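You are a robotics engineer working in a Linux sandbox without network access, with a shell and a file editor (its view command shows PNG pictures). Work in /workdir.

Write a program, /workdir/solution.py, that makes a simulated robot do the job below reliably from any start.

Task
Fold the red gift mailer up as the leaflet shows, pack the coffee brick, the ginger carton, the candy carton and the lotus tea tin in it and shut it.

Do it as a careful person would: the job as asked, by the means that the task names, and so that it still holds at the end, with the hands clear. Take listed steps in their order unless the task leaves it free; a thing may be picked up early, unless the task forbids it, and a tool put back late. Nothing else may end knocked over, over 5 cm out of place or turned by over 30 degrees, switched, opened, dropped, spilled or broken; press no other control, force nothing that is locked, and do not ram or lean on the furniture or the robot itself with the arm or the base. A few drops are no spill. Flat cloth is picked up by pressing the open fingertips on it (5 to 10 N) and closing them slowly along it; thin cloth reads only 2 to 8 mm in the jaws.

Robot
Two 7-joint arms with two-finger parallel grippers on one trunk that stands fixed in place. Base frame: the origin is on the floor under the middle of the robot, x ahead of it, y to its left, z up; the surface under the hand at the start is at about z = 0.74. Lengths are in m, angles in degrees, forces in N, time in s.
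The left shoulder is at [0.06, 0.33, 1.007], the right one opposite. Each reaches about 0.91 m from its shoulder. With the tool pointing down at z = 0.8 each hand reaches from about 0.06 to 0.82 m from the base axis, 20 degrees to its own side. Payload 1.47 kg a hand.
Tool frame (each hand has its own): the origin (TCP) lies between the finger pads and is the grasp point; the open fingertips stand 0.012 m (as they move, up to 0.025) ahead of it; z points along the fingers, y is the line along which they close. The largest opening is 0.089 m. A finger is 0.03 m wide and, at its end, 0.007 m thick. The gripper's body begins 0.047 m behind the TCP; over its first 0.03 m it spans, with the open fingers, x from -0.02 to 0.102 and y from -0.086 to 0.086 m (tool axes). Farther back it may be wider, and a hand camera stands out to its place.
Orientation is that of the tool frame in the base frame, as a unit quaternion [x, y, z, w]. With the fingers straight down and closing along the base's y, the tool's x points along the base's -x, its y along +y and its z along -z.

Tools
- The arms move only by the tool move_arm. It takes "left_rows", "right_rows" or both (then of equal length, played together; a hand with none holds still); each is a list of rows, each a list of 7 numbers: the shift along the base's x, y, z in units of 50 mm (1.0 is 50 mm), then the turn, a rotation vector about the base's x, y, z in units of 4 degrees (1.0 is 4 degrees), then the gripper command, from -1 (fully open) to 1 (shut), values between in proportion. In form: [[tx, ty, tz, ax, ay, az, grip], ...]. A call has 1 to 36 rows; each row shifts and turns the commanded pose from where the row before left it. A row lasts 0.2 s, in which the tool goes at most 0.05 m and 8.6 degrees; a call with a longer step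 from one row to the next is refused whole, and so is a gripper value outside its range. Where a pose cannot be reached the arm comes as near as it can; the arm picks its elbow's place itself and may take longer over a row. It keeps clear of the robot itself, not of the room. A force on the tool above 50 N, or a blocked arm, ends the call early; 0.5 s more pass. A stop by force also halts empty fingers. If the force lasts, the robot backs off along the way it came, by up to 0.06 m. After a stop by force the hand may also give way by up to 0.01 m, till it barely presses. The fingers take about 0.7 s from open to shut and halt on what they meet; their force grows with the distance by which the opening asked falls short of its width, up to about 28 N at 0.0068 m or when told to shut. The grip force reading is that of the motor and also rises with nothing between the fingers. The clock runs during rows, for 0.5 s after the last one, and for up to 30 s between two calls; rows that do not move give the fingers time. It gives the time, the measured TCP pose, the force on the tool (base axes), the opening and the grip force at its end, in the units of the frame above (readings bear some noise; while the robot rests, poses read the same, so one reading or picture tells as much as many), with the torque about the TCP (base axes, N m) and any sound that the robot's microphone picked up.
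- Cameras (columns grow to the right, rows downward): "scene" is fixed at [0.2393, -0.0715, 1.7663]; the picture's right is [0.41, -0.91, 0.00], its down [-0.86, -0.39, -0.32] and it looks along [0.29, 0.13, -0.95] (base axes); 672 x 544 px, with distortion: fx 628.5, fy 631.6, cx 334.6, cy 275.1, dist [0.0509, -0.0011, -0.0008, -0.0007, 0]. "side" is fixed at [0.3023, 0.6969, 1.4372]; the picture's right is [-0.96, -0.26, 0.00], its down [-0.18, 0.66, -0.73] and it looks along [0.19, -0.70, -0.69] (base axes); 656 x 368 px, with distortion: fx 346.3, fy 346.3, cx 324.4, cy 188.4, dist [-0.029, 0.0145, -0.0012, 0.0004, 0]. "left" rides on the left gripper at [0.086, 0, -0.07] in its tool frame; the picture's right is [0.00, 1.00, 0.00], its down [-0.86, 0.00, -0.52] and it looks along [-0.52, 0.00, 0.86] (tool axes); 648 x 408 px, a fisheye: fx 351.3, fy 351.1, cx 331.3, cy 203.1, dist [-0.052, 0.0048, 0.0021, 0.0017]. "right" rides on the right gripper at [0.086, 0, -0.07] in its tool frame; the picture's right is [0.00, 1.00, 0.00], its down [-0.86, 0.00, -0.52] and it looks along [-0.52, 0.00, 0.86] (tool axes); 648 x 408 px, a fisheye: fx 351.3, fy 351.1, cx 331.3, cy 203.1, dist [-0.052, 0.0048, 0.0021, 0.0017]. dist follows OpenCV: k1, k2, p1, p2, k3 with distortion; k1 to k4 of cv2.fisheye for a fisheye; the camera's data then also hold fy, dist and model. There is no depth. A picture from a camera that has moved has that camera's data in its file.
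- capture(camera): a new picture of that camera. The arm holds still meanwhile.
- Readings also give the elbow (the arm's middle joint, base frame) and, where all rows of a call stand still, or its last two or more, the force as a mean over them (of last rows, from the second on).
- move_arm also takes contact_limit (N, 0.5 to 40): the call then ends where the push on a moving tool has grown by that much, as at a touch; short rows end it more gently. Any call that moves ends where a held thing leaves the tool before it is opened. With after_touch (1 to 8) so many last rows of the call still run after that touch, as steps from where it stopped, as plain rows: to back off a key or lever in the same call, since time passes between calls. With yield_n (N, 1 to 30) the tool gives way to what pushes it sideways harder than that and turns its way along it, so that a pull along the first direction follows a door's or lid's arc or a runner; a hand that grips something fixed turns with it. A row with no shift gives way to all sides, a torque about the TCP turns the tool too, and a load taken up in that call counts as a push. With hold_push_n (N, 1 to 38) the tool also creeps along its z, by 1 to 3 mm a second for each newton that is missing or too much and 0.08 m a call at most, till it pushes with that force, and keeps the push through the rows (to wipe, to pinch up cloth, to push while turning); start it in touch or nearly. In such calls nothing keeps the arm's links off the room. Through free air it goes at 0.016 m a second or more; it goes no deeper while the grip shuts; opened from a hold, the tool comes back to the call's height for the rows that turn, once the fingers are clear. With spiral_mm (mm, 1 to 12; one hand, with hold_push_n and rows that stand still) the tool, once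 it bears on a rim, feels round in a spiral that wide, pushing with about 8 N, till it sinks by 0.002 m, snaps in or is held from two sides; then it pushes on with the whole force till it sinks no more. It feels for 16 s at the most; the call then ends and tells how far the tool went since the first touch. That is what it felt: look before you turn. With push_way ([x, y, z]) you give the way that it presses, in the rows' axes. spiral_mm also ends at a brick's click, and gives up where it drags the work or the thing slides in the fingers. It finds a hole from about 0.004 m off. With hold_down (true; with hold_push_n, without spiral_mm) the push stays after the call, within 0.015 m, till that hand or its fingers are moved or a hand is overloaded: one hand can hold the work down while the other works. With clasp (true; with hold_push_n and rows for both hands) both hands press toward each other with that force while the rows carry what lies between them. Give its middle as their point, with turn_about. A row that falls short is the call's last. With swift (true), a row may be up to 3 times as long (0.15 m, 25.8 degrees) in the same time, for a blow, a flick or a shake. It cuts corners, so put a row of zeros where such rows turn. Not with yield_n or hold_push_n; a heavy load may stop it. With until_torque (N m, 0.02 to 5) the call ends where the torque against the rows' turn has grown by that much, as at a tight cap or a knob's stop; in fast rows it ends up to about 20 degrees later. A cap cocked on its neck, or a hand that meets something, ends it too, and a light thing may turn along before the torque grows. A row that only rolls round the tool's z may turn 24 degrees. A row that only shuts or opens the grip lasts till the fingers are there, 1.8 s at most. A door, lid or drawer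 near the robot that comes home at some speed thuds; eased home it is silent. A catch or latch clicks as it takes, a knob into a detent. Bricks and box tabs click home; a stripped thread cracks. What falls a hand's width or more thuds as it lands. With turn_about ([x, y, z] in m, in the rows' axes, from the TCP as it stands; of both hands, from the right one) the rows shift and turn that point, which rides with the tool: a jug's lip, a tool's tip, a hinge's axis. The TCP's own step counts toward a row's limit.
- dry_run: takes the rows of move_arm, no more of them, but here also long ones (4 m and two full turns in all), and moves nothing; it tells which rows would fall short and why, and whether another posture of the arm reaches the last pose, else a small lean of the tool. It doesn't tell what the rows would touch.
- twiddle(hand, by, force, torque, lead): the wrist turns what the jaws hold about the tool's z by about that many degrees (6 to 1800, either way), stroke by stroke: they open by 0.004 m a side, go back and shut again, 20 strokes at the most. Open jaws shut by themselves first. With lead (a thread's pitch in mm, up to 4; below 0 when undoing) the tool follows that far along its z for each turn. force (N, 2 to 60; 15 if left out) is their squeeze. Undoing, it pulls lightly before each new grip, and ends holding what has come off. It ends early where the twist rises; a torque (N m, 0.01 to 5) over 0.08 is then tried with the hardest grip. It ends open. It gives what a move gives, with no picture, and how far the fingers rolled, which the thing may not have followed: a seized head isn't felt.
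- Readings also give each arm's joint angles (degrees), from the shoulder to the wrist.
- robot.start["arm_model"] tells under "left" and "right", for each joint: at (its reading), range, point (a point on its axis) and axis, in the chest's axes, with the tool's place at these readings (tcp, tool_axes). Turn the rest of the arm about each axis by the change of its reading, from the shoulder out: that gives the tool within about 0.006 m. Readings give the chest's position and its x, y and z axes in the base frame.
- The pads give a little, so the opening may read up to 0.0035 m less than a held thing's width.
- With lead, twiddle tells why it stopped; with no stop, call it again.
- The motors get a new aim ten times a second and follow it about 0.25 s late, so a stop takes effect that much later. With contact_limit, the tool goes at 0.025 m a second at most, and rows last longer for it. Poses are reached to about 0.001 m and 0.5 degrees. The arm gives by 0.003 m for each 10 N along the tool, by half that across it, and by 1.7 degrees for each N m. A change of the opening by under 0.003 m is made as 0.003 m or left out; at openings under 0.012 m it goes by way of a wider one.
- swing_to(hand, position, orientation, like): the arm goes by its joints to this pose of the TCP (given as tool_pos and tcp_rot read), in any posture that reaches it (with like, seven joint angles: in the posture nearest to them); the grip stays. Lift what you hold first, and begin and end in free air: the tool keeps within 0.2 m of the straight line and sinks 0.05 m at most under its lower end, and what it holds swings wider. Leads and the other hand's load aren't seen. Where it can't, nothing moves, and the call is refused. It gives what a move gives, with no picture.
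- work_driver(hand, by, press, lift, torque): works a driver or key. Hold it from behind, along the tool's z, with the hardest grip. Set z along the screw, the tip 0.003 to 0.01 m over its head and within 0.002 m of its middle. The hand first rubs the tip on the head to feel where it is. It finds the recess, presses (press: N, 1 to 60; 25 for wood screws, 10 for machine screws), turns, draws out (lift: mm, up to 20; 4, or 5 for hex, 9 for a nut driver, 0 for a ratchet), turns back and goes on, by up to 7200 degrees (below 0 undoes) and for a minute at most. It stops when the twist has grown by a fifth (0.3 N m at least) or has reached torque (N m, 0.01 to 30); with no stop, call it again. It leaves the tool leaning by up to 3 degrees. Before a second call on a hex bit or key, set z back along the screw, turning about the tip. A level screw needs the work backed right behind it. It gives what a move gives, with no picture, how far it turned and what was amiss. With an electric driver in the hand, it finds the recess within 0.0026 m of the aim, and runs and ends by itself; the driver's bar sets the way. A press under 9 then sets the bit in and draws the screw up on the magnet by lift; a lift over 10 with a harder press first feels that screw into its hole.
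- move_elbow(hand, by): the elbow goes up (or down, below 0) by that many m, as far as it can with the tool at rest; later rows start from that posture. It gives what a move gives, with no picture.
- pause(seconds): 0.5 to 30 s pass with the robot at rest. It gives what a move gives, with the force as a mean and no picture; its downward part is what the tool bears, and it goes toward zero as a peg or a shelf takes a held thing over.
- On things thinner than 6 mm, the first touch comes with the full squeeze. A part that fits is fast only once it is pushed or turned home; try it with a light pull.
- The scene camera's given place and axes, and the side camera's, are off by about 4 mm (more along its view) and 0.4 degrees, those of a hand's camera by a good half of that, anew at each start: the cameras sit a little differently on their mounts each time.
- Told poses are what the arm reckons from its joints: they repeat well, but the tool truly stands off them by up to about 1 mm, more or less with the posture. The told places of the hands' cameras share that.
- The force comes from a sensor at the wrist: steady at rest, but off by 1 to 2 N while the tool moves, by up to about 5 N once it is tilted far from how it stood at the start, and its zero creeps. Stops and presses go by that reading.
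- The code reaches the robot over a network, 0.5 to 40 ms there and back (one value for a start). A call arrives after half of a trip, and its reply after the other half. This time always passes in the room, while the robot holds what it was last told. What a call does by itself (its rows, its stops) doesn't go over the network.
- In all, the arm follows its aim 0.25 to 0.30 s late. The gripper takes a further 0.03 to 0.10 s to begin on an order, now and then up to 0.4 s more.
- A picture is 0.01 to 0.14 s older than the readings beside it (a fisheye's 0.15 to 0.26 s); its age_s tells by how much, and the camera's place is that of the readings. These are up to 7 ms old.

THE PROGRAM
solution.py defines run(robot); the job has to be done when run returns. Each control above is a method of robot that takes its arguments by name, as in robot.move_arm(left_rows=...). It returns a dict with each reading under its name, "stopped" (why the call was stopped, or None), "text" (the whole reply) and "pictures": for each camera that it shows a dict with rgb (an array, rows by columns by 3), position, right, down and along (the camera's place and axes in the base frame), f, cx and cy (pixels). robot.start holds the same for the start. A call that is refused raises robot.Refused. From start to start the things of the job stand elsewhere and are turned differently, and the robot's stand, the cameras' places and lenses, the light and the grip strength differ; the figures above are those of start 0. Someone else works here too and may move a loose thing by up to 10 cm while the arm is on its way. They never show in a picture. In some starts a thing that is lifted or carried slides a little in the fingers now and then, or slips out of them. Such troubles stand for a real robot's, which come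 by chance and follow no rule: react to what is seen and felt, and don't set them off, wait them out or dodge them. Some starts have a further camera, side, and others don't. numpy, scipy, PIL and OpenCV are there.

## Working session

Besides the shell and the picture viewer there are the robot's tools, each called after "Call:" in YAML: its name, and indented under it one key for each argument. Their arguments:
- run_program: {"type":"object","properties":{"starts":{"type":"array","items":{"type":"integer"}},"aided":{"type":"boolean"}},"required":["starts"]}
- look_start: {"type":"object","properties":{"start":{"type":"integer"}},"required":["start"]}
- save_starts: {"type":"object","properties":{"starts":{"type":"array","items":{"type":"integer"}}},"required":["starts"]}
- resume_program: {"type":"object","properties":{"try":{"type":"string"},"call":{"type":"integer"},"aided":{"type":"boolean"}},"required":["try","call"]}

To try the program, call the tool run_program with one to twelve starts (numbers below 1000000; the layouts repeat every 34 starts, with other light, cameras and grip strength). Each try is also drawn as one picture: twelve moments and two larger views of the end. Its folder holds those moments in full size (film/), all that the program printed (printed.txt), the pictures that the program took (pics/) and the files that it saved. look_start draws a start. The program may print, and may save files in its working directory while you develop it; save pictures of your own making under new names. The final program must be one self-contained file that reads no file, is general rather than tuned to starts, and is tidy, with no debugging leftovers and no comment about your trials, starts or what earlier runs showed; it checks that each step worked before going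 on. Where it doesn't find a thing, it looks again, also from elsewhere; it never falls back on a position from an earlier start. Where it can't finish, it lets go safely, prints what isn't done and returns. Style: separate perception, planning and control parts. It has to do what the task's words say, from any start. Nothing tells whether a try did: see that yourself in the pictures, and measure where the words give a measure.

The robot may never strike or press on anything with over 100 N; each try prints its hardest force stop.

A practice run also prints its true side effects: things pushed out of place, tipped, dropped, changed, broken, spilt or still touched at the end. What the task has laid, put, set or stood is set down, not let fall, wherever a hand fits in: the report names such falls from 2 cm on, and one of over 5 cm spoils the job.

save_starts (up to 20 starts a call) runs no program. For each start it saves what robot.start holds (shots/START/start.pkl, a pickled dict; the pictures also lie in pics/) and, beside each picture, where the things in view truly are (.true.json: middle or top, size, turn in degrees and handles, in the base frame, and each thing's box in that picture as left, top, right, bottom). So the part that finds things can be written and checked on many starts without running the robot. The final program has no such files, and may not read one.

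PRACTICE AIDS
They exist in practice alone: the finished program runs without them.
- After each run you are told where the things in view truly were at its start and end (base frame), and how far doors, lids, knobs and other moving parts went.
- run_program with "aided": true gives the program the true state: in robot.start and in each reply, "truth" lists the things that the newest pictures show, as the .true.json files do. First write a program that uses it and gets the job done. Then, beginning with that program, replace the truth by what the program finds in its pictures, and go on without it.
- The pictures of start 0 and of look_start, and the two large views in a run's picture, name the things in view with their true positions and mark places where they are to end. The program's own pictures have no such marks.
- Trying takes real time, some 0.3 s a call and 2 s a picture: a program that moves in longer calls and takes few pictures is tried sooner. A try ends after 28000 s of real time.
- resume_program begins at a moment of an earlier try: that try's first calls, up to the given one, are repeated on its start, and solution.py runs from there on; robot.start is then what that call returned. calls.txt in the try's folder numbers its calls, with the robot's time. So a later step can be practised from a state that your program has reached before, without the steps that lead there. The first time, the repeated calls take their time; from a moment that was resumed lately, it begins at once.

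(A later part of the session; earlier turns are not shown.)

```bash
cd /workdir; head -12 runs/037_start0/printed.txt; sed -n '47,100p' runs/037_start0/calls.txt | tr '\n' ';'
```

```text
[back over] t 90.1 ([0.498, 0.007, 0.742], -88.0, 0) L=-28 rf=-16 rb=-4
     l F[ 0.  -0.1  0. ] w24.0 17 -16 14 156 -8 28 127 | r F[-3.3 -2.8 14.1] w3.2 104 -75 -106 136 17 30 -135
[released] t 94.0 ([0.494, 0.006, 0.741], -90.0, 0) F=80
     l F[-0.4 -0.3 -0.2] w24.0 17 -16 14 156 -8 28 127 | r F[ 0.   1.2 -0.3] w59.5 115 -66 -112 108 22 57 -101
[swung] t 98.8 ([0.494, 0.006, 0.741], -90.0, 0) L=-10 rf=-16
     l F[ 0.2 -0.2  0.3] w24.0 97 -55 -65 129 -48 84 -38 | r F[ 0.3  0.9 -0.4] w59.5 115 -66 -112 108 22 57 -101
[back ear] t 114.9 ([0.495, 0.006, 0.742], -90.0, 0) F=87 B=74 rf=-16 rb=139
     l F[ 0.4  0.  -0. ] w2.9 123 -63 -101 138 -73 40 -18 | r F[-0.4  0.4  0.1] w0.0 125 -74 -113 127 -47 23 -145
[front ear] t 125.9 ([0.494, 0.006, 0.742], -90.0, 0) F=88 B=70 rf=143 rb=79
     l F[-0.6  0.2  0.1] w2.9 123 -63 -101 138 -73 40 -19 | r F[ 0.7 -0.1  0.2] w0.0 145 -43 -115 126 -48 39 -119
[ears] t 127.6 ([0.495, 0.006, 0.742], -90.0, 0) F=87 rf=81 rb=79
     l F[ 0.2  0.  -0.3] w2.9 123 -63 -101 138 -73 40 -18 | r F[-0.3 -0.4  0. ] w0.0 122 -38 -96 132 -39 46 -127
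47 78.0 s move_arm;48 79.4 s move_arm;49 81.3 s move_arm;50 83.6 s move_arm;51 90.1 s pause;52 90.1 s capture;53 90.1 s capture;54 91.7 s move_arm;55 93.0 s move_arm;56 94.0 s move_arm;57 94.0 s capture;58 94.0 s capture;59 95.3 s move_arm;60 98.8 s swing_to;61 98.8 s capture;62 98.8 s capture;63 100.5 s move_arm;64 101.7 s move_arm;65 103.0 s move_arm;66 103.7 s move_arm;67 107.5 s move_arm;68 111.4 s move_arm;69 114.9 s pause;70 114.9 s capture;71 118.2 s move_arm;72 122.4 s move_arm;73 125.9 s pause;74 125.9 s capture;75 127.6 s move_arm;76 127.6 s capture;77 130.4 s move_arm;78 131.5 s move_arm;79 132.9 s move_arm;80 133.6 s move_arm;81 134.8 s move_arm;82 135.7 s move_arm;83 139.1 s move_arm;84 143.0 s move_arm;85 146.5 s pause;86 146.5 s capture;87 149.7 s move_arm;88 153.8 s move_arm;89 157.3 s pause;90 157.3 s capture;91 159.1 s move_arm;92 159.1 s capture;93 159.1 s capture;94 160.0 s move_arm;95 161.2 s move_arm;96 162.1 s move_arm;97 163.3 s move_arm;98 163.3 s capture;99 163.3 s capture;100 163.3 s capture;
```

View /workdir/runs/037_start0/film.png

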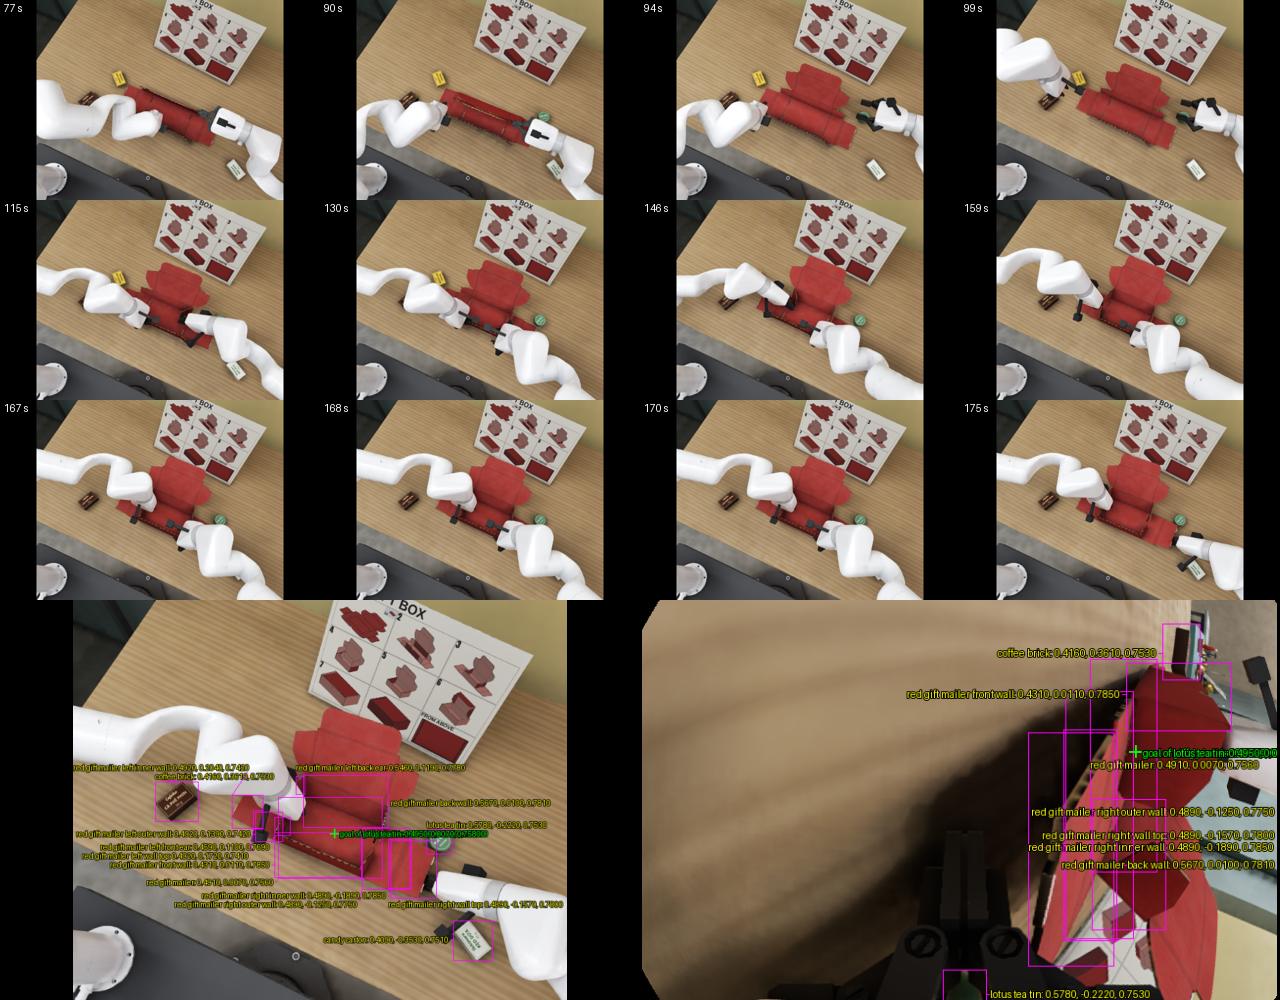

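```bash
cd /workdir; ls; ls src dev; wc -l src/*.py dev/*.py; cat src/a_geometry.py
```

```text
__pycache__
dev
pics
runs
shots
solution.py
src
start0
view
dev:
arm.py
blank.npy
crop.py
e1.py
e2.py
e3.py
e4.py
e5.py
geo.py
go.py
lib0.py
m1.py
m2.py
mk.sh
real.py
sgo.py
sim.py
summ.py
t1.py

src:
a_geometry.py
c_control.py
d_fold.py
  167 src/a_geometry.py
  120 src/c_control.py
  243 src/d_fold.py
   24 dev/arm.py
    8 dev/crop.py
   28 dev/e1.py
   36 dev/e2.py
   22 dev/e3.py
   24 dev/e4.py
   19 dev/e5.py
   29 dev/geo.py
    7 dev/go.py
  119 dev/lib0.py
    9 dev/m1.py
   30 dev/m2.py
   39 dev/real.py
   20 dev/sgo.py
  217 dev/sim.py
    9 dev/summ.py
    7 dev/t1.py
 1177 total
"""Fold the red gift mailer, pack the four goods in it and shut it.

Lengths are in mm and angles in degrees; poses are 4 x 4 matrices in the base frame.
"""
import cv2
import numpy as np
from scipy import ndimage
from scipy.spatial.transform import Rotation

# ======================================================================================
# Geometry
# ======================================================================================

X, Y, Z = np.eye(3)
TABLE = 740.0
LEFT, RIGHT = -1, 1
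SIDES = (LEFT, RIGHT)
NAME = {LEFT: "left", RIGHT: "right"}


class Trouble(Exception):
    """A step did not work."""


def sin(angle):
    return np.sin(np.radians(angle))


def cos(angle):
    return np.cos(np.radians(angle))


def wrap(angle, period=360.0):
    return (angle + period / 2) % period - period / 2


def unit(vector):
    vector = np.asarray(vector, float)
    return vector / np.linalg.norm(vector)


def shift(x=0.0, y=0.0, z=0.0):
    pose = np.eye(4)
    pose[:3, 3] = x, y, z
    return pose


def turn(axis, angle, through=(0, 0, 0)):
    pose = np.eye(4)
    pose[:3, :3] = cv2.Rodrigues(unit(axis) * np.radians(angle))[0]
    pose[:3, 3] = through - pose[:3, :3] @ through
    return pose


def inverse(pose):
    return np.linalg.inv(pose)


def apply(pose, points):
    return np.asarray(points, float) @ pose[:3, :3].T + pose[:3, 3]


def on_table(x, y, yaw):
    return shift(x, y, TABLE) @ turn(Z, yaw)


def yaw_of(pose):
    return np.degrees(np.arctan2(pose[1, 0], pose[0, 0]))


def rotation_between(start, end):
    return np.degrees(Rotation.from_matrix(end[:3, :3] @ start[:3, :3].T).as_rotvec())


def blend(start, end, share):
    pose = np.eye(4)
    pose[:3, :3] = Rotation.from_rotvec(np.radians(rotation_between(start, end)) * share).as_matrix() @ start[:3, :3]
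    pose[:3, 3] = start[:3, 3] + share * (end[:3, 3] - start[:3, 3])
    return pose


def steps(start, end, size):
    """Evenly spaced values after start up to end, at most size apart."""
    return np.linspace(start, end, int(np.ceil(abs(end - start) / size)) + 1)[1:]


# The mailer's frame lies on the table under the middle of its floor, with y toward the lid.
CARD = 2.7
MID = CARD / 2
WALL_Y, WALL_HEIGHT = 60.5, 59.1
EAR_X, EAR_LENGTH = 100.0, 56.5
SIDE_X, STRIP, INNER_HEIGHT = 103.3, 6.8, 57.3
LID_Y, TUCK_Y, WING_X = 119.6, 237.2, 91.8
CHAIN_END = SIDE_X + WALL_HEIGHT + STRIP + INNER_HEIGHT


def _panels():
    """Each panel's parent, a point on its crease, the crease's axis and its flat outline."""
    def band(x0, x1, y0, y1):
        return [(x0, y0), (x1, y0), (x1, y1), (x0, y1)]

    ear = [(100, 64), (154, 64), (156.5, 66), (156.5, 101), (131, 114.5), (100, 117)]
    wing = [(91.8, 122), (103, 124), (118, 137), (132, 156), (142, 172), (142, 212), (91.8, 230)]
    tuck = [(87, TUCK_Y), (87, 269), (82, 283), (67, 289.5)]
    top = SIDE_X + WALL_HEIGHT
    inner = [(top + STRIP, -57.5), (CHAIN_END, -54.5), (CHAIN_END, 54.5), (top + STRIP, 57.5)]
    panels = {
        "floor": (None, None, None, band(-SIDE_X, SIDE_X, -WALL_Y, WALL_Y)),
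        "front": ("floor", (0, -WALL_Y), -X, band(-EAR_X, EAR_X, -119, -WALL_Y)),
        "back": ("floor", (0, WALL_Y), X, band(-EAR_X, EAR_X, WALL_Y, LID_Y)),
        "lid": ("back", (0, LID_Y), X, band(-WING_X, WING_X, LID_Y, TUCK_Y)),
        "tuck": ("lid", (0, TUCK_Y), X, tuck + [(-x, y) for x, y in tuck[::-1]]),
    }
    for side in SIDES:
        for name, parent, x, outline in (
                ("outer", "floor", SIDE_X, band(SIDE_X, top, -61.5, 61.5)),
                ("strip", ("outer", side), top, band(top, top + STRIP, -57.5, 57.5)),
                ("inner", ("strip", side), top + STRIP, inner),
                ("front ear", "front", EAR_X, [(x, -y) for x, y in ear]),
                ("back ear", "back", EAR_X, ear),
                ("wing", "lid", WING_X, wing)):
            panels[name, side] = (parent, (side * x, 0), -side * Y, [(side * u, v) for u, v in outline])
    return panels


PANELS = _panels()


def folded(panel, angles):
    """Where a panel of the flat blank goes when the creases stand at these angles."""
    parent, point, axis, _ = PANELS[panel]
    if parent is None:
        return np.eye(4)
    return folded(parent, angles) @ turn(axis, angles.get(panel, 0.0), np.array([*point, MID]))


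FULL_GAP = 88.8


def finger_reach(gap):
    """How far the fingertips stand ahead of the TCP at this opening."""
    return np.sqrt(55.0 ** 2 - (gap / 2 - 9) ** 2) - 29.65


def tool(point, along, camera, gap=0.0, offset=(0.0, 0.0)):
    """The tool pose whose fingers run along a direction, with the hand's camera toward another.

    The given point is where the fingertips' middle goes, or the spot at an offset from it.
    """
    z = unit(along)
    x = unit(np.asarray(camera, float) - z * np.dot(camera, z))
    pose = shift(*point)
    pose[:3, :3] = np.stack([x, np.cross(z, x), z], axis=1)
    return pose @ shift(-offset[0], -offset[1], -finger_reach(gap))


def leaning(toward_x=0.0, toward_y=0.0):
    """The fingers' direction for a hand whose body leans by these angles."""
    return -(turn(X, -toward_y) @ turn(Y, toward_x))[:3, 2]


def backed(pose, distance):
    return pose @ shift(z=-distance)


def raised(pose, height):
    return shift(z=height) @ pose
```

```bash
cd /workdir; cat src/c_control.py; cat src/d_fold.py
```

```text
# ======================================================================================
# Control
# ======================================================================================

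class Arms:
    """Moves the hands through tool poses and keeps track of what they were told."""

    def __init__(self, robot):
        self.robot = robot
        self.reading = robot.start
        self.aim = {side: self.pose(side) for side in SIDES}
        self.asked = {side: self.gap(side) if self.gap(side) > 11 else 0.0 for side in SIDES}

    def pose(self, side):
        pose = shift(*np.multiply(self.reading[NAME[side] + "_tool_pos"], 1000))
        pose[:3, :3] = Rotation.from_quat(self.reading[NAME[side] + "_tcp_rot"]).as_matrix()
        return pose

    def gap(self, side):
        return 1000 * self.reading[NAME[side] + "_grip_width"]

    def force(self, side):
        steady = self.reading.get(NAME[side] + "_mean force")
        return np.array(self.reading[NAME[side] + "_wrist_force"] if steady is None else steady)

    def _row(self, side, move=(0, 0, 0), spin=(0, 0, 0)):
        grip = np.clip(1 - 2 * self.asked[side] / FULL_GAP, -1, 1)
        return [*(float(v) / 50 for v in move), *(float(v) / 4 for v in spin), float(grip)]

    def _play(self, rows, **options):
        self.reading = self.robot.move_arm(**{NAME[side] + "_rows": rows[side] for side in rows}, **options)
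        return self.reading["stopped"]

    def _rows(self, paths, pace, spin_pace, settle):
        """Rows for all hands, and for each row the number of the waypoint that it leads to."""
        rows, leads = {side: [] for side in paths}, []
        for index in range(max(map(len, paths.values()))):
            legs, count = {}, 1
            for side, path in paths.items():
                goal = path[min(index, len(path) - 1)]
                goal, self.asked[side] = goal if isinstance(goal, tuple) else (goal, self.asked[side])
                legs[side] = goal[:3, 3] - self.aim[side][:3, 3], rotation_between(self.aim[side], goal)
                count = max(count, np.linalg.norm(legs[side][0]) / pace, np.linalg.norm(legs[side][1]) / spin_pace)
                self.aim[side] = goal
            count = int(np.ceil(count - 1e-6))
            leads += [index] * count
            for side, (move, spin) in legs.items():
                rows[side] += [self._row(side, move / count, spin / count)] * count
        for side in rows:
            rows[side] += [self._row(side)] * settle
        return rows, leads + leads[-1:] * settle

    def move(self, paths, pace=45.0, spin_pace=8.4, settle=0):
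        """Play the hands' paths together; a waypoint is a pose or a (pose, opening) pair."""
        for _ in range(3):
            rows, leads = self._rows(paths, pace, spin_pace, settle)
            for first in range(0, len(leads), 36):
                stopped = self._play({side: rows[side][first:first + 36] for side in rows})
                if stopped:
                    break
            else:
                return self._check_arrival(paths)
            self.aim.update({side: self.pose(side) for side in paths})
            if "left the tool" not in stopped:
                raise Trouble("a move was stopped: " + stopped)
            paths = {side: self._rest_of(side, path) for side, path in paths.items()}
        raise Trouble("a move was stopped again and again")

    def _rest_of(self, side, path):
        places = [(goal[0] if isinstance(goal, tuple) else goal)[:3, 3] for goal in path]
        return path[int(np.argmin(np.linalg.norm(places - self.aim[side][:3, 3], axis=1))):]

    def _check_arrival(self, sides):
        for side in sides:
            pose = self.pose(side)
            miss = np.linalg.norm(pose[:3, 3] - self.aim[side][:3, 3])
            twist = np.linalg.norm(rotation_between(pose, self.aim[side]))
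            if miss > 4 + 0.8 * np.linalg.norm(self.force(side)) or twist > 4:
                self.aim[side] = pose
                raise Trouble(f"the {NAME[side]} hand fell short of a pose by {miss:.0f} mm and {twist:.0f} degrees")

    def go(self, side, *path, **options):
        self.move({side: list(path)}, **options)

    def grip(self, gaps):
        """Open or shut the fingers where the hands stand."""
        self.asked.update(gaps)
        self._play({side: [self._row(side)] * 2 for side in gaps})

    def roll(self, side, angle):
        count = int(np.ceil(abs(angle) / 23))
        self._play({side: [self._row(side, spin=self.aim[side][:3, 2] * angle / count)] * count})
        self.aim[side] = self.aim[side] @ turn(Z, angle)

    def press(self, side, newtons, rows=8):
        """Bear down with the fingertips, and keep doing so while the other hand works."""
        self._play({side: [self._row(side)] * rows}, hold_push_n=newtons, push_way=[0.0, 0.0, -1.0], hold_down=True)
        self.aim[side] = self.pose(side)

    def lift_off(self, side):
        """End a press by rising clear of it."""
        self._play({side: [self._row(side, move=25 * Z)] * 2 + [self._row(side)]})
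        self.aim[side] = self.pose(side)

    def swing(self, side, pose, joints):
        """Go to a pose through free air, into the posture nearest to these joint angles."""
        self.reading = self.robot.swing_to(
            hand=NAME[side], position=(pose[:3, 3] / 1000).tolist(),
            orientation=Rotation.from_matrix(pose[:3, :3]).as_quat().tolist(), like=[float(a) for a in joints])
        self.aim[side] = pose
        self._check_arrival([side])

    def relax(self, side):
        """Take the strain out of an arm that bears on something."""
        self.go(side, shift(*(self.pose(side) - self.aim[side])[:3, 3]) @ self.aim[side], settle=1)

    def wait(self, seconds):
        self.reading = self.robot.pause(seconds=seconds)


# ======================================================================================
# Planning: folding the tray
# ======================================================================================

SET_TIME = 6.0


def ear_pinch(side):
    return tool((side * (EAR_X + 13), -89, MID), -side * X, -Y, CARD)


def wall_pinch(side, wide):
    """A grip on the flat front wall from its free edge; a wide one leans away from the other hand."""
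    if wide:
        return tool((side * 58, -91, MID), (-side * sin(24), cos(24), 0), -side * X, CARD)
    return tool((side * 28, -91, MID), Y, side * X, CARD)


def wing_pinch(side):
    return tool((side * 112, 200, MID), (-side * cos(12), -sin(12), 0), Y, CARD)


def on_front(box, side, angle, wide=False):
    return box @ folded("front", {"front": angle}) @ wall_pinch(side, wide)


def lift_ear(arms, box, side):
    """Catch a front ear's edge with one pad and bend the ear up, while the other hand holds the blank down."""
    def pad(x, z, lean=4.0):
        return box @ tool((side * x, -86, z), leaning(side * lean), -Y, 60, (0, -side * 30)), 60

    def holder(z):
        return box @ tool((-side * 45, -86, z), leaning(-side * 20), Y, 0, (0, -side * 4.4)), 0

    other = -side
    arms.move({other: [holder(40)], side: [pad(162, 40)]})
    arms.move({other: [holder(5)], side: [pad(162, 2)]}, pace=12, settle=1)
    arms.press(other, 16)
    free, x, z = arms.force(side), 162.0, 2.0
    while (arms.force(side) - free)[2] < 0.6 and z > -3:
        z -= 0.8
        arms.go(side, pad(x, z), settle=2)
    while side * (arms.force(side) - free) @ box[:3, 0] < 5.5:
        x -= 1.5
        if x < 140:
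            raise Trouble("the pad missed the ear's edge")
        arms.go(side, pad(x, z), settle=2)
    edge = apply(inverse(box) @ arms.pose(side), (0, -side * 30, finger_reach(60))) * (side, 1, 1)
    load = edge[0] - x
    arms.go(side, *(pad(edge[0] - EAR_LENGTH * (1 - cos(a)) - load * cos(a),
                        z + (edge[2] - z) * min(1, a / 10) + (EAR_LENGTH - load) * sin(a), 4 + a / 4)
                    for a in steps(0, 42, 2)), settle=1)
    arms.go(side, pad(165, 36, 14), pace=12)


def pinch_ear(arms, box, side):
    def ramp(x, z):
        return box @ tool((side * x, -86, z), leaning(side * 35), -Y, 40, (0, -side * 20)), 40

    grip = box @ folded(("front ear", side), {("front ear", side): 55}) @ ear_pinch(side)
    arms.go(side, ramp(165, 12))
    arms.go(side, ramp(163, 5), ramp(118, 5), (grip, 14), pace=7)
    arms.grip({side: 0})


def raise_front(arms, box, side):
    def on_ear(angle):
        return box @ folded(("front ear", side), {("front ear", side): 55, "front": angle}) @ ear_pinch(side)

    other = -side
    arms.lift_off(other)
    arms.go(other, (backed(on_front(box, other, 80), 110), 30))
    arms.go(side, *map(on_ear, steps(0, 64, 5)))
    note("wall up")
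    arms.go(other, backed(on_front(box, other, 64), 50), on_front(box, other, 64), pace=20)
    arms.grip({other: 0})
    note("handover")
    arms.grip({side: 30})
    arms.go(side, backed(on_ear(64), 70))

    def flatten(x, y, z=18):
        return box @ tool((side * x, y, z), leaning(side * 10), -Y, 0, (15, 0)), 0

    arms.move({other: [on_front(box, other, a) for a in (72, 80, 88)], side: [flatten(160, 0, 90), flatten(145, -15, 50), flatten(145, -15)]})
    arms.go(side, flatten(147, -60), flatten(145, -82), pace=14)
    note("ear flat")
    arms.go(side, flatten(147, -50), flatten(200, -30, 110))
    arms.go(other, *(on_front(box, other, a) for a in steps(88, 140, 6)))
    arms.wait(SET_TIME)
    note("front over")
    arms.go(other, *(on_front(box, other, a) for a in steps(140, 84, 8)))


def tipped(box, height, angle):
    """The mailer lifted by its front crease, with the floor sloping up toward the back by an angle."""
    return raised(box, height) @ turn(X, angle, np.array([0, -WALL_Y, MID]))


def raise_back(arms, eyes, box, goal, side):
    """Let the blank hang by its front wall, take a wing and fold the back wall while setting it down at the goal."""
    def on_wing(where, angle, lead):
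        return where @ folded("lid", {"back": angle, "lid": lead}) @ wing_pinch(side)

    other, height, held = -side, 210, 60
    ready = box @ tool((side * 230, 170, 170), leaning(side * 45), Y)
    arms.go(side, ready @ turn(Z, side * -170), ready @ turn(Z, side * -85), ready)
    arms.move({other: [on_front(raised(box, h), other, a) for h, a in ((3, 70), (20, held), (height, held))],
               side: [ready, (backed(on_wing(tipped(box, height, -18), 0, 0), 70), 60)]})
    slope = eyes.slope(box, height, held)
    grip = on_wing(tipped(box, height, slope), 0, -2)
    arms.go(side, backed(grip, 55), grip, pace=20)
    note("at wing")
    arms.grip({side: 0})
    paths = {side: [], other: []}
    for angle in steps(0, 100, 5):
        share = min(1.0, (1 - cos(angle)) / 0.5)
        where = blend(box, goal, share)
        lift = np.interp(angle, (0, 15, 65), (height, height - 30, 0))
        paths[other].append(on_front(raised(where, lift), other, np.interp(angle, (0, 40, 80, 100), (held, 98, 98, 76))))
        paths[side].append(on_wing(tipped(where, lift + 1, slope * max(0, 1 - angle / 35)), angle, min(angle / 2, 8)))
    arms.move(paths)
    note("back up")


def set_back(arms, box, side):
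    """Bend the back wall well past upright so that it stays up; the lid is bent back out of the way."""
    def on_wing(angle, slope):
        return box @ folded("lid", {"back": angle, "lid": slope - angle}) @ wing_pinch(side)

    other = -side
    arms.go(side, on_wing(106, 115), on_wing(112, 122))
    arms.grip({other: 24})
    clear = backed(on_front(box, other, 76), 50)
    arms.go(other, clear, *(shift(*box[:3, :3] @ (other * x, -30, z)) @ clear for x, z in ((30, 0), (130, 20))))
    arms.go(side, *(on_wing(a, np.interp(a, (112, 122, 146), (122, 130, 108))) for a in steps(112, 146, 4)))
    arms.wait(SET_TIME)
    note("back over",['scene','side'])
    arms.go(side, *(on_wing(a, np.interp(a, (110, 146), (84, 108))) for a in steps(146, 110, 8)))
    arms.grip({side: 60})
    arms.go(side, backed(on_wing(100, 78), 70))
    note("released",['scene','side'])
    arms.go(other, box @ tool((other * 250, -70, 200), -Z, other * X))
    arms.swing(other, box @ tool((other * 250, -70, 200), -Z, side * X), (110, -55, -85, 125, -45, 65, -45))
    note("swung")


HELD = 88.0


def take_front(arms, box, side):
    """Pinch the standing front wall from above."""
    grip = on_front(box, side, HELD - 4, True)
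    arms.go(side, (backed(grip, 55), 45))
    arms.go(side, grip, pace=25)
    arms.grip({side: 0})
    arms.go(side, on_front(box, side, HELD, True))


def leave(arms, side, gap=30):
    arms.grip({side: gap})
    arms.go(side, backed(arms.aim[side], 65))


def fold_ears(arms, box, side):
    """Sweep a fingertip round the two ears of one side while the other hand holds the front wall."""
    def back(angle, z=14):
        tip = apply(folded(("back ear", side), {"back": 84, ("back ear", side): angle}), (side * 146, 76, 0))
        return box @ tool((tip[0], tip[1], z), leaning(side * 48), -Y, 0, (np.interp(angle, (60, 110), (15, -15)), 0)), 0

    def front(angle, z=20):
        tip = apply(folded(("front ear", side), {"front": HELD, ("front ear", side): angle}), (side * 146, -80, 0))
        return box @ tool((tip[0], tip[1], z), leaning(side * 12), -Y, 0, (np.interp(angle, (60, 110), (-15, 15)), side * 7)), 0

    def outside(waypoint, x, z):
        return shift(*box[:3, :3] @ (side * x, 0, z)) @ waypoint[0], 0

    arms.go(side, outside(back(-25), 70, 70), outside(back(-25), 10, 10), back(-25))
    arms.go(side, *map(back, steps(-25, 140, 10)))
    arms.wait(3)
    note("back ear")
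    arms.go(side, *map(back, steps(140, 60, 20)), outside(back(60), 60, 60), outside(front(-35), 30, 70), front(-35))
    arms.go(side, *map(front, steps(-35, 140, 10)))
    arms.wait(3)
    note("front ear")
    arms.go(side, *map(front, steps(140, 70, 20)), front(70, 90))
    note("ears")


def take_ears(arms, box, side):
    """Pinch both ears of one side and slide the pinch down, which draws the front and back walls upright."""
    def grip(x, z):
        return box @ tool((side * x, 0, z), -Z, -Y, CARD)

    arms.go(side, (grip(106, 85), 44))
    arms.go(side, grip(106, 26), pace=25)
    arms.go(side, (grip(103, 26), 24), (grip(EAR_X, 26), 12))
    arms.grip({side: 0})
    note("ears pinched",['side','scene',NAME[side]])
    leave(arms, -side)
    for z in 18,12,6,2:
        arms.go(side, grip(EAR_X, z), pace=4, settle=1)
        note("pushed",['side','scene',NAME[side]])
    arms.relax(side)
    note("relaxed",['side','scene',NAME[side]])


def roll_side(arms, box, side):
    """Raise a side wall, roll it over the ears and squeeze it until its tabs click into the floor."""
    def finger(x, z, lean, gap=0.0, y=-12.0):
        """The finger nearer the mailer's middle, placed by the back of its tip."""
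        return box @ tool((side * x, y, z), leaning(side * lean), -Y, gap, (0, side * (gap / 2 + 7))), gap

    def under(angle):
        return finger(SIDE_X + 102 * cos(angle), 102 * sin(angle), np.interp(angle, (20, 90), (50, 15)))

    def over(angle):
        lean, gap = np.interp(angle, (0, 70), (15, 0)), np.interp(angle, (10, 70), (0, 56))
        return finger(SIDE_X - 4 - 43 * sin(angle), 62 + 43 * cos(angle), lean, gap, -5)

    def straddle(inner, outer, z):
        return box @ tool((side * (inner + outer) / 2, -5, z), -Z, -Y, outer - inner), outer - inner

    def tilted(angle):
        return box @ turn(Y, -side * angle, -side * SIDE_X * X) @ inverse(box) @ holding

    other = -side
    holding = arms.aim[other]
    arms.move({other: [tilted(3), tilted(9)], side: [finger(260, 90, 35), finger(255, 25, 50)]})
    arms.go(side, finger(245, 16, 50), finger(208, 16, 50), pace=20)
    note("under")
    arms.move({other: [tilted(a) for a in (6, 3, 1, 0)], side: [under(a) for a in (16, 24, 30, 36)]})
    arms.go(side, *map(under, steps(36, 90, 8)), *map(over, steps(0, 90, 10)))
    note("over")
    arms.go(side, straddle(63, 119, 52), straddle(65, 109, 48), straddle(68, 108, 36), straddle(74, 108, 27), pace=6)
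    note("down")
    arms.go(side, *(straddle(x, 107, z) for x, z in ((79, 23), (84, 20), (89, 18), (93, 17))), settle=1)
    note("nearly")
    arms.go(side, straddle(96.5, 103.5, 17), settle=3)
    note("squeezed")
    arms.go(side, straddle(88, 112, 17), settle=1)
    note("rolled")
```

```bash
cd /workdir; cat dev/real.py dev/mk.sh dev/sgo.py; tail -40 solution.py; cat runs/037_start0/printed.txt
```

```text
np.set_printoptions(precision=1,suppress=True,linewidth=200)
SH={'front wall':'F','back wall':'B','lid':'L','tuck flap':'T','right outer wall':'Ro','right wall top':'Rt','right inner wall':'Ri','left outer wall':'Lo','left wall top':'Lt','left inner wall':'Li','right front ear':'rf','left front ear':'lf','right back ear':'rb','left back ear':'lb','right lid wing':'rw','left lid wing':'lw'}
CAMS=['side']
def truth(cams=None):
    T={}
    for c in cams or CAMS:
        for t in ROBOT.capture(camera=c).get('truth',[]): T[t['name']]=t
    return T
def note(tag,cams=None):
    T=truth(cams); m=T.get('red gift mailer'); r=ARMS.reading
    print(f'[{tag}] t',r['time'],(m['centre'],m['yaw'],m['tilt']) if m else None,' '.join(f"{v}={T['red gift mailer '+k]['now']:.0f}" for k,v in SH.items() if 'red gift mailer '+k in T and abs(T['red gift mailer '+k]['now'])>1.5))
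    print('    ',' | '.join(f"{NAME[s][0]} F{ARMS.force(s)} w{ARMS.gap(s):.1f} "+' '.join('%.0f'%a for a in r[NAME[s]+'_joint angles']) for s in SIDES))
    return T
def tb():
    for c in('scene','side','left','right'):
        t=truth([c]).get('red gift mailer')
        if t: return on_table(t['centre'][0]*1e3,t['centre'][1]*1e3,t['yaw'])
class Eyes:
    def slope(s,box,height,held): return note('hang',['side','scene'])['red gift mailer front wall']['now']-held
    def box(s,b): return tb()
eyes=Eyes()
class Spy:
    def __init__(s,r): s.r=r; s.start=r.start; s.Refused=r.Refused
    def __getattr__(s,k):
        f=getattr(s.r,k)
        def g(**kw):
            r=f(**kw); t=r.get('text','')
            if k!='capture':
                odd=[l for l in t.split('\n') if l and not l.startswith(('time','left_','right_','chest','truth','truly')) and 'joints allow' not in l]
                if odd: print('   >>',r.get('time'),' / '.join(odd)[:330])
            return r
        return g
def run(robot):
    global ROBOT,ARMS
    ROBOT=Spy(robot); ARMS=Arms(ROBOT)
    try: main(ARMS)
    except Trouble as e: print('TROUBLE',e); note('trouble')
#!/bin/sh
cd /workdir; cat src/[acde]*.py dev/real.py > solution.py; printf 'def main(arms):\n' >> solution.py; sed 's/^/    /' >> solution.py; python -m py_compile solution.py
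import sys,time,glob; sys.path.insert(0,'dev')
import sim
G={}
exec(''.join(open(f).read() for f in sorted(glob.glob('src/[acde]*.py'))),G); globals().update({k:v for k,v in G.items() if k[0]!='_'})
def start(state=None,**kw):
    global S,arms
    S=sim.Sim(**kw)
    if state: S.load(f'/tmp/{state}.pkl')
    G['note']=S.note; arms=Arms(S); return arms
def tb():
    t=S.truth()[0]; return on_table(t['centre'][0]*1e3,t['centre'][1]*1e3,t['yaw'])
class Eyes:
    def slope(s,box,height,held): return [t['now'] for t in S.truth() if t['name'].endswith('front wall')][0]-held
    def box(s,b): return tb()
eyes=Eyes()
def save(n): S.save(f'/tmp/{n}.pkl')
view=dict(views=((0,10),(90,5)),centre=(0.47,0,0.85),size=(400,280),scale=750,cols=5)
try: exec(sys.argv[1])
except Trouble as e: print('TROUBLE',e); S.note('trouble')
S.sheet('view/a.png',**view)
CAMS=['side']
def truth(cams=None):
    T={}
    for c in cams or CAMS:
        for t in ROBOT.capture(camera=c).get('truth',[]): T[t['name']]=t
    return T
def note(tag,cams=None):
    T=truth(cams); m=T.get('red gift mailer'); r=ARMS.reading
    print(f'[{tag}] t',r['time'],(m['centre'],m['yaw'],m['tilt']) if m else None,' '.join(f"{v}={T['red gift mailer '+k]['now']:.0f}" for k,v in SH.items() if 'red gift mailer '+k in T and abs(T['red gift mailer '+k]['now'])>1.5))
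    print('    ',' | '.join(f"{NAME[s][0]} F{ARMS.force(s)} w{ARMS.gap(s):.1f} "+' '.join('%.0f'%a for a in r[NAME[s]+'_joint angles']) for s in SIDES))
    return T
def tb():
    for c in('scene','side','left','right'):
        t=truth([c]).get('red gift mailer')
        if t: return on_table(t['centre'][0]*1e3,t['centre'][1]*1e3,t['yaw'])
class Eyes:
    def slope(s,box,height,held): return note('hang',['side','scene'])['red gift mailer front wall']['now']-held
    def box(s,b): return tb()
eyes=Eyes()
class Spy:
    def __init__(s,r): s.r=r; s.start=r.start; s.Refused=r.Refused
    def __getattr__(s,k):
        f=getattr(s.r,k)
        def g(**kw):
            r=f(**kw); t=r.get('text','')
            if k!='capture':
                odd=[l for l in t.split('\n') if l and not l.startswith(('time','left_','right_','chest','truth','truly')) and 'joints allow' not in l]
                if odd: print('   >>',r.get('time'),' / '.join(odd)[:330])
            return r
        return g
def run(robot):
    global ROBOT,ARMS
    ROBOT=Spy(robot); ARMS=Arms(ROBOT)
    try: main(ARMS)
    except Trouble as e: print('TROUBLE',e); note('trouble')
def main(arms):
    global CAMS
    CAMS=['side']
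    set_back(arms,on_table(510,0,-90),RIGHT); box=tb(); take_front(arms,box,LEFT); fold_ears(arms,box,RIGHT); take_front(arms,box,RIGHT); leave(arms,LEFT); fold_ears(arms,box,LEFT); box=tb(); take_ears(arms,box,LEFT); roll_side(arms,box,RIGHT)
    note('end',['side','scene','right'])
[back over] t 90.1 ([0.498, 0.007, 0.742], -88.0, 0) L=-28 rf=-16 rb=-4
     l F[ 0.  -0.1  0. ] w24.0 17 -16 14 156 -8 28 127 | r F[-3.3 -2.8 14.1] w3.2 104 -75 -106 136 17 30 -135
[released] t 94.0 ([0.494, 0.006, 0.741], -90.0, 0) F=80
     l F[-0.4 -0.3 -0.2] w24.0 17 -16 14 156 -8 28 127 | r F[ 0.   1.2 -0.3] w59.5 115 -66 -112 108 22 57 -101
[swung] t 98.8 ([0.494, 0.006, 0.741], -90.0, 0) L=-10 rf=-16
     l F[ 0.2 -0.2  0.3] w24.0 97 -55 -65 129 -48 84 -38 | r F[ 0.3  0.9 -0.4] w59.5 115 -66 -112 108 22 57 -101
[back ear] t 114.9 ([0.495, 0.006, 0.742], -90.0, 0) F=87 B=74 rf=-16 rb=139
     l F[ 0.4  0.  -0. ] w2.9 123 -63 -101 138 -73 40 -18 | r F[-0.4  0.4  0.1] w0.0 125 -74 -113 127 -47 23 -145
[front ear] t 125.9 ([0.494, 0.006, 0.742], -90.0, 0) F=88 B=70 rf=143 rb=79
     l F[-0.6  0.2  0.1] w2.9 123 -63 -101 138 -73 40 -19 | r F[ 0.7 -0.1  0.2] w0.0 145 -43 -115 126 -48 39 -119
[ears] t 127.6 ([0.495, 0.006, 0.742], -90.0, 0) F=87 rf=81 rb=79
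     l F[ 0.2  0.  -0.3] w2.9 123 -63 -101 138 -73 40 -18 | r F[-0.3 -0.4  0. ] w0.0 122 -38 -96 132 -39 46 -127
[back ear] t 146.5 ([0.492, 0.005, 0.742], -91.0, 0) F=88 B=57 rf=81 rb=79 lb=128
     l F[-0.9  0.2 -0.3] w0.0 115 -97 -104 124 -73 43 -134 | r F[ 0.9 -0.1  0.6] w3.2 143 -27 -117 143 -9 13 -59
[front ear] t 157.3 ([0.491, 0.006, 0.742], -90.0, 0) F=88 B=57 rf=81 lf=136 rb=79 lb=72
     l F[ 0.8  0.1 -0.2] w0.0 132 -70 -99 124 -74 61 -108 | r F[-0.5 -0.1  0.4] w3.2 143 -27 -116 143 -9 14 -60
[ears] t 159.1 ([0.491, 0.006, 0.742], -90.0, 0) F=88 rf=81 lf=77 rb=79 lb=72
     l F[ 0.1 -0.1 -0.4] w0.0 119 -67 -86 130 -65 67 -114 | r F[0.3 0.5 0.3] w2.9 143 -27 -116 143 -9 14 -60
[ears pinched] t 163.3 ([0.491, 0.006, 0.742], -91.0, 0) F=88 rf=81 lf=89 rb=79 lb=72
     l F[ 0.1 -0.5 -0.1] w3.2 138 -63 -100 119 -70 70 -108 | r F[0.1 0.6 0.3] w2.9 143 -27 -116 143 -9 13 -60
[pushed] t 166.5 ([0.491, 0.006, 0.741], -91.0, 0) F=91 B=58 rf=81 lf=90 rb=79 lb=72
     l F[1.6 0.8 7.3] w3.2 139 -63 -100 119 -70 70 -109 | r F[0.1 0.3 0. ] w30.1 115 -23 -90 145 -3 24 -64
[pushed] t 167.7 ([0.491, 0.006, 0.741], -91.0, 0) F=92 B=58 rf=81 lf=90 rb=79 lb=72
     l F[-0.2  3.1 16.6] w3.2 139 -64 -100 119 -70 69 -109 | r F[0.3 0.3 0. ] w30.1 115 -23 -90 145 -3 24 -64
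[pushed] t 168.9 ([0.491, 0.006, 0.741], -91.0, 0) F=92 B=58 rf=81 lf=90 rb=79 lb=72
     l F[-3.8  7.7 29.2] w3.2 139 -64 -100 118 -70 69 -109 | r F[0.4 0.4 0.1] w30.1 115 -23 -90 145 -3 24 -64
[pushed] t 169.9 ([0.491, 0.006, 0.741], -91.0, 0) F=92 B=58 rf=81 lf=90 rb=79 lb=72
     l F[-6.1 10.5 37.4] w3.2 139 -64 -100 118 -70 69 -109 | r F[0.3 0.4 0.1] w30.1 115 -23 -90 145 -3 24 -64
[relaxed] t 170.9 ([0.49, 0.006, 0.741], -90.0, 0) F=92 B=58 rf=81 lf=90 rb=79 lb=72
     l F[ 0.2 -0.1  0. ] w3.2 139 -63 -100 119 -70 69 -108 | r F[0.3 0.4 0. ] w30.1 115 -23 -90 145 -3 24 -64
TROUBLE the right hand fell short of a pose by 5 mm and 1 degrees
[trouble] t 175.2 ([0.491, 0.007, 0.756], -91.0, 8) F=92 B=58 Lo=8 lf=89 lb=72
     l F[-0.1 -0.4  0.6] w2.9 131 -68 -98 123 -72 63 -111 | r F[ 0.4  0.4 -0.1] w0.0 96 -82 -109 134 -47 41 -160
```

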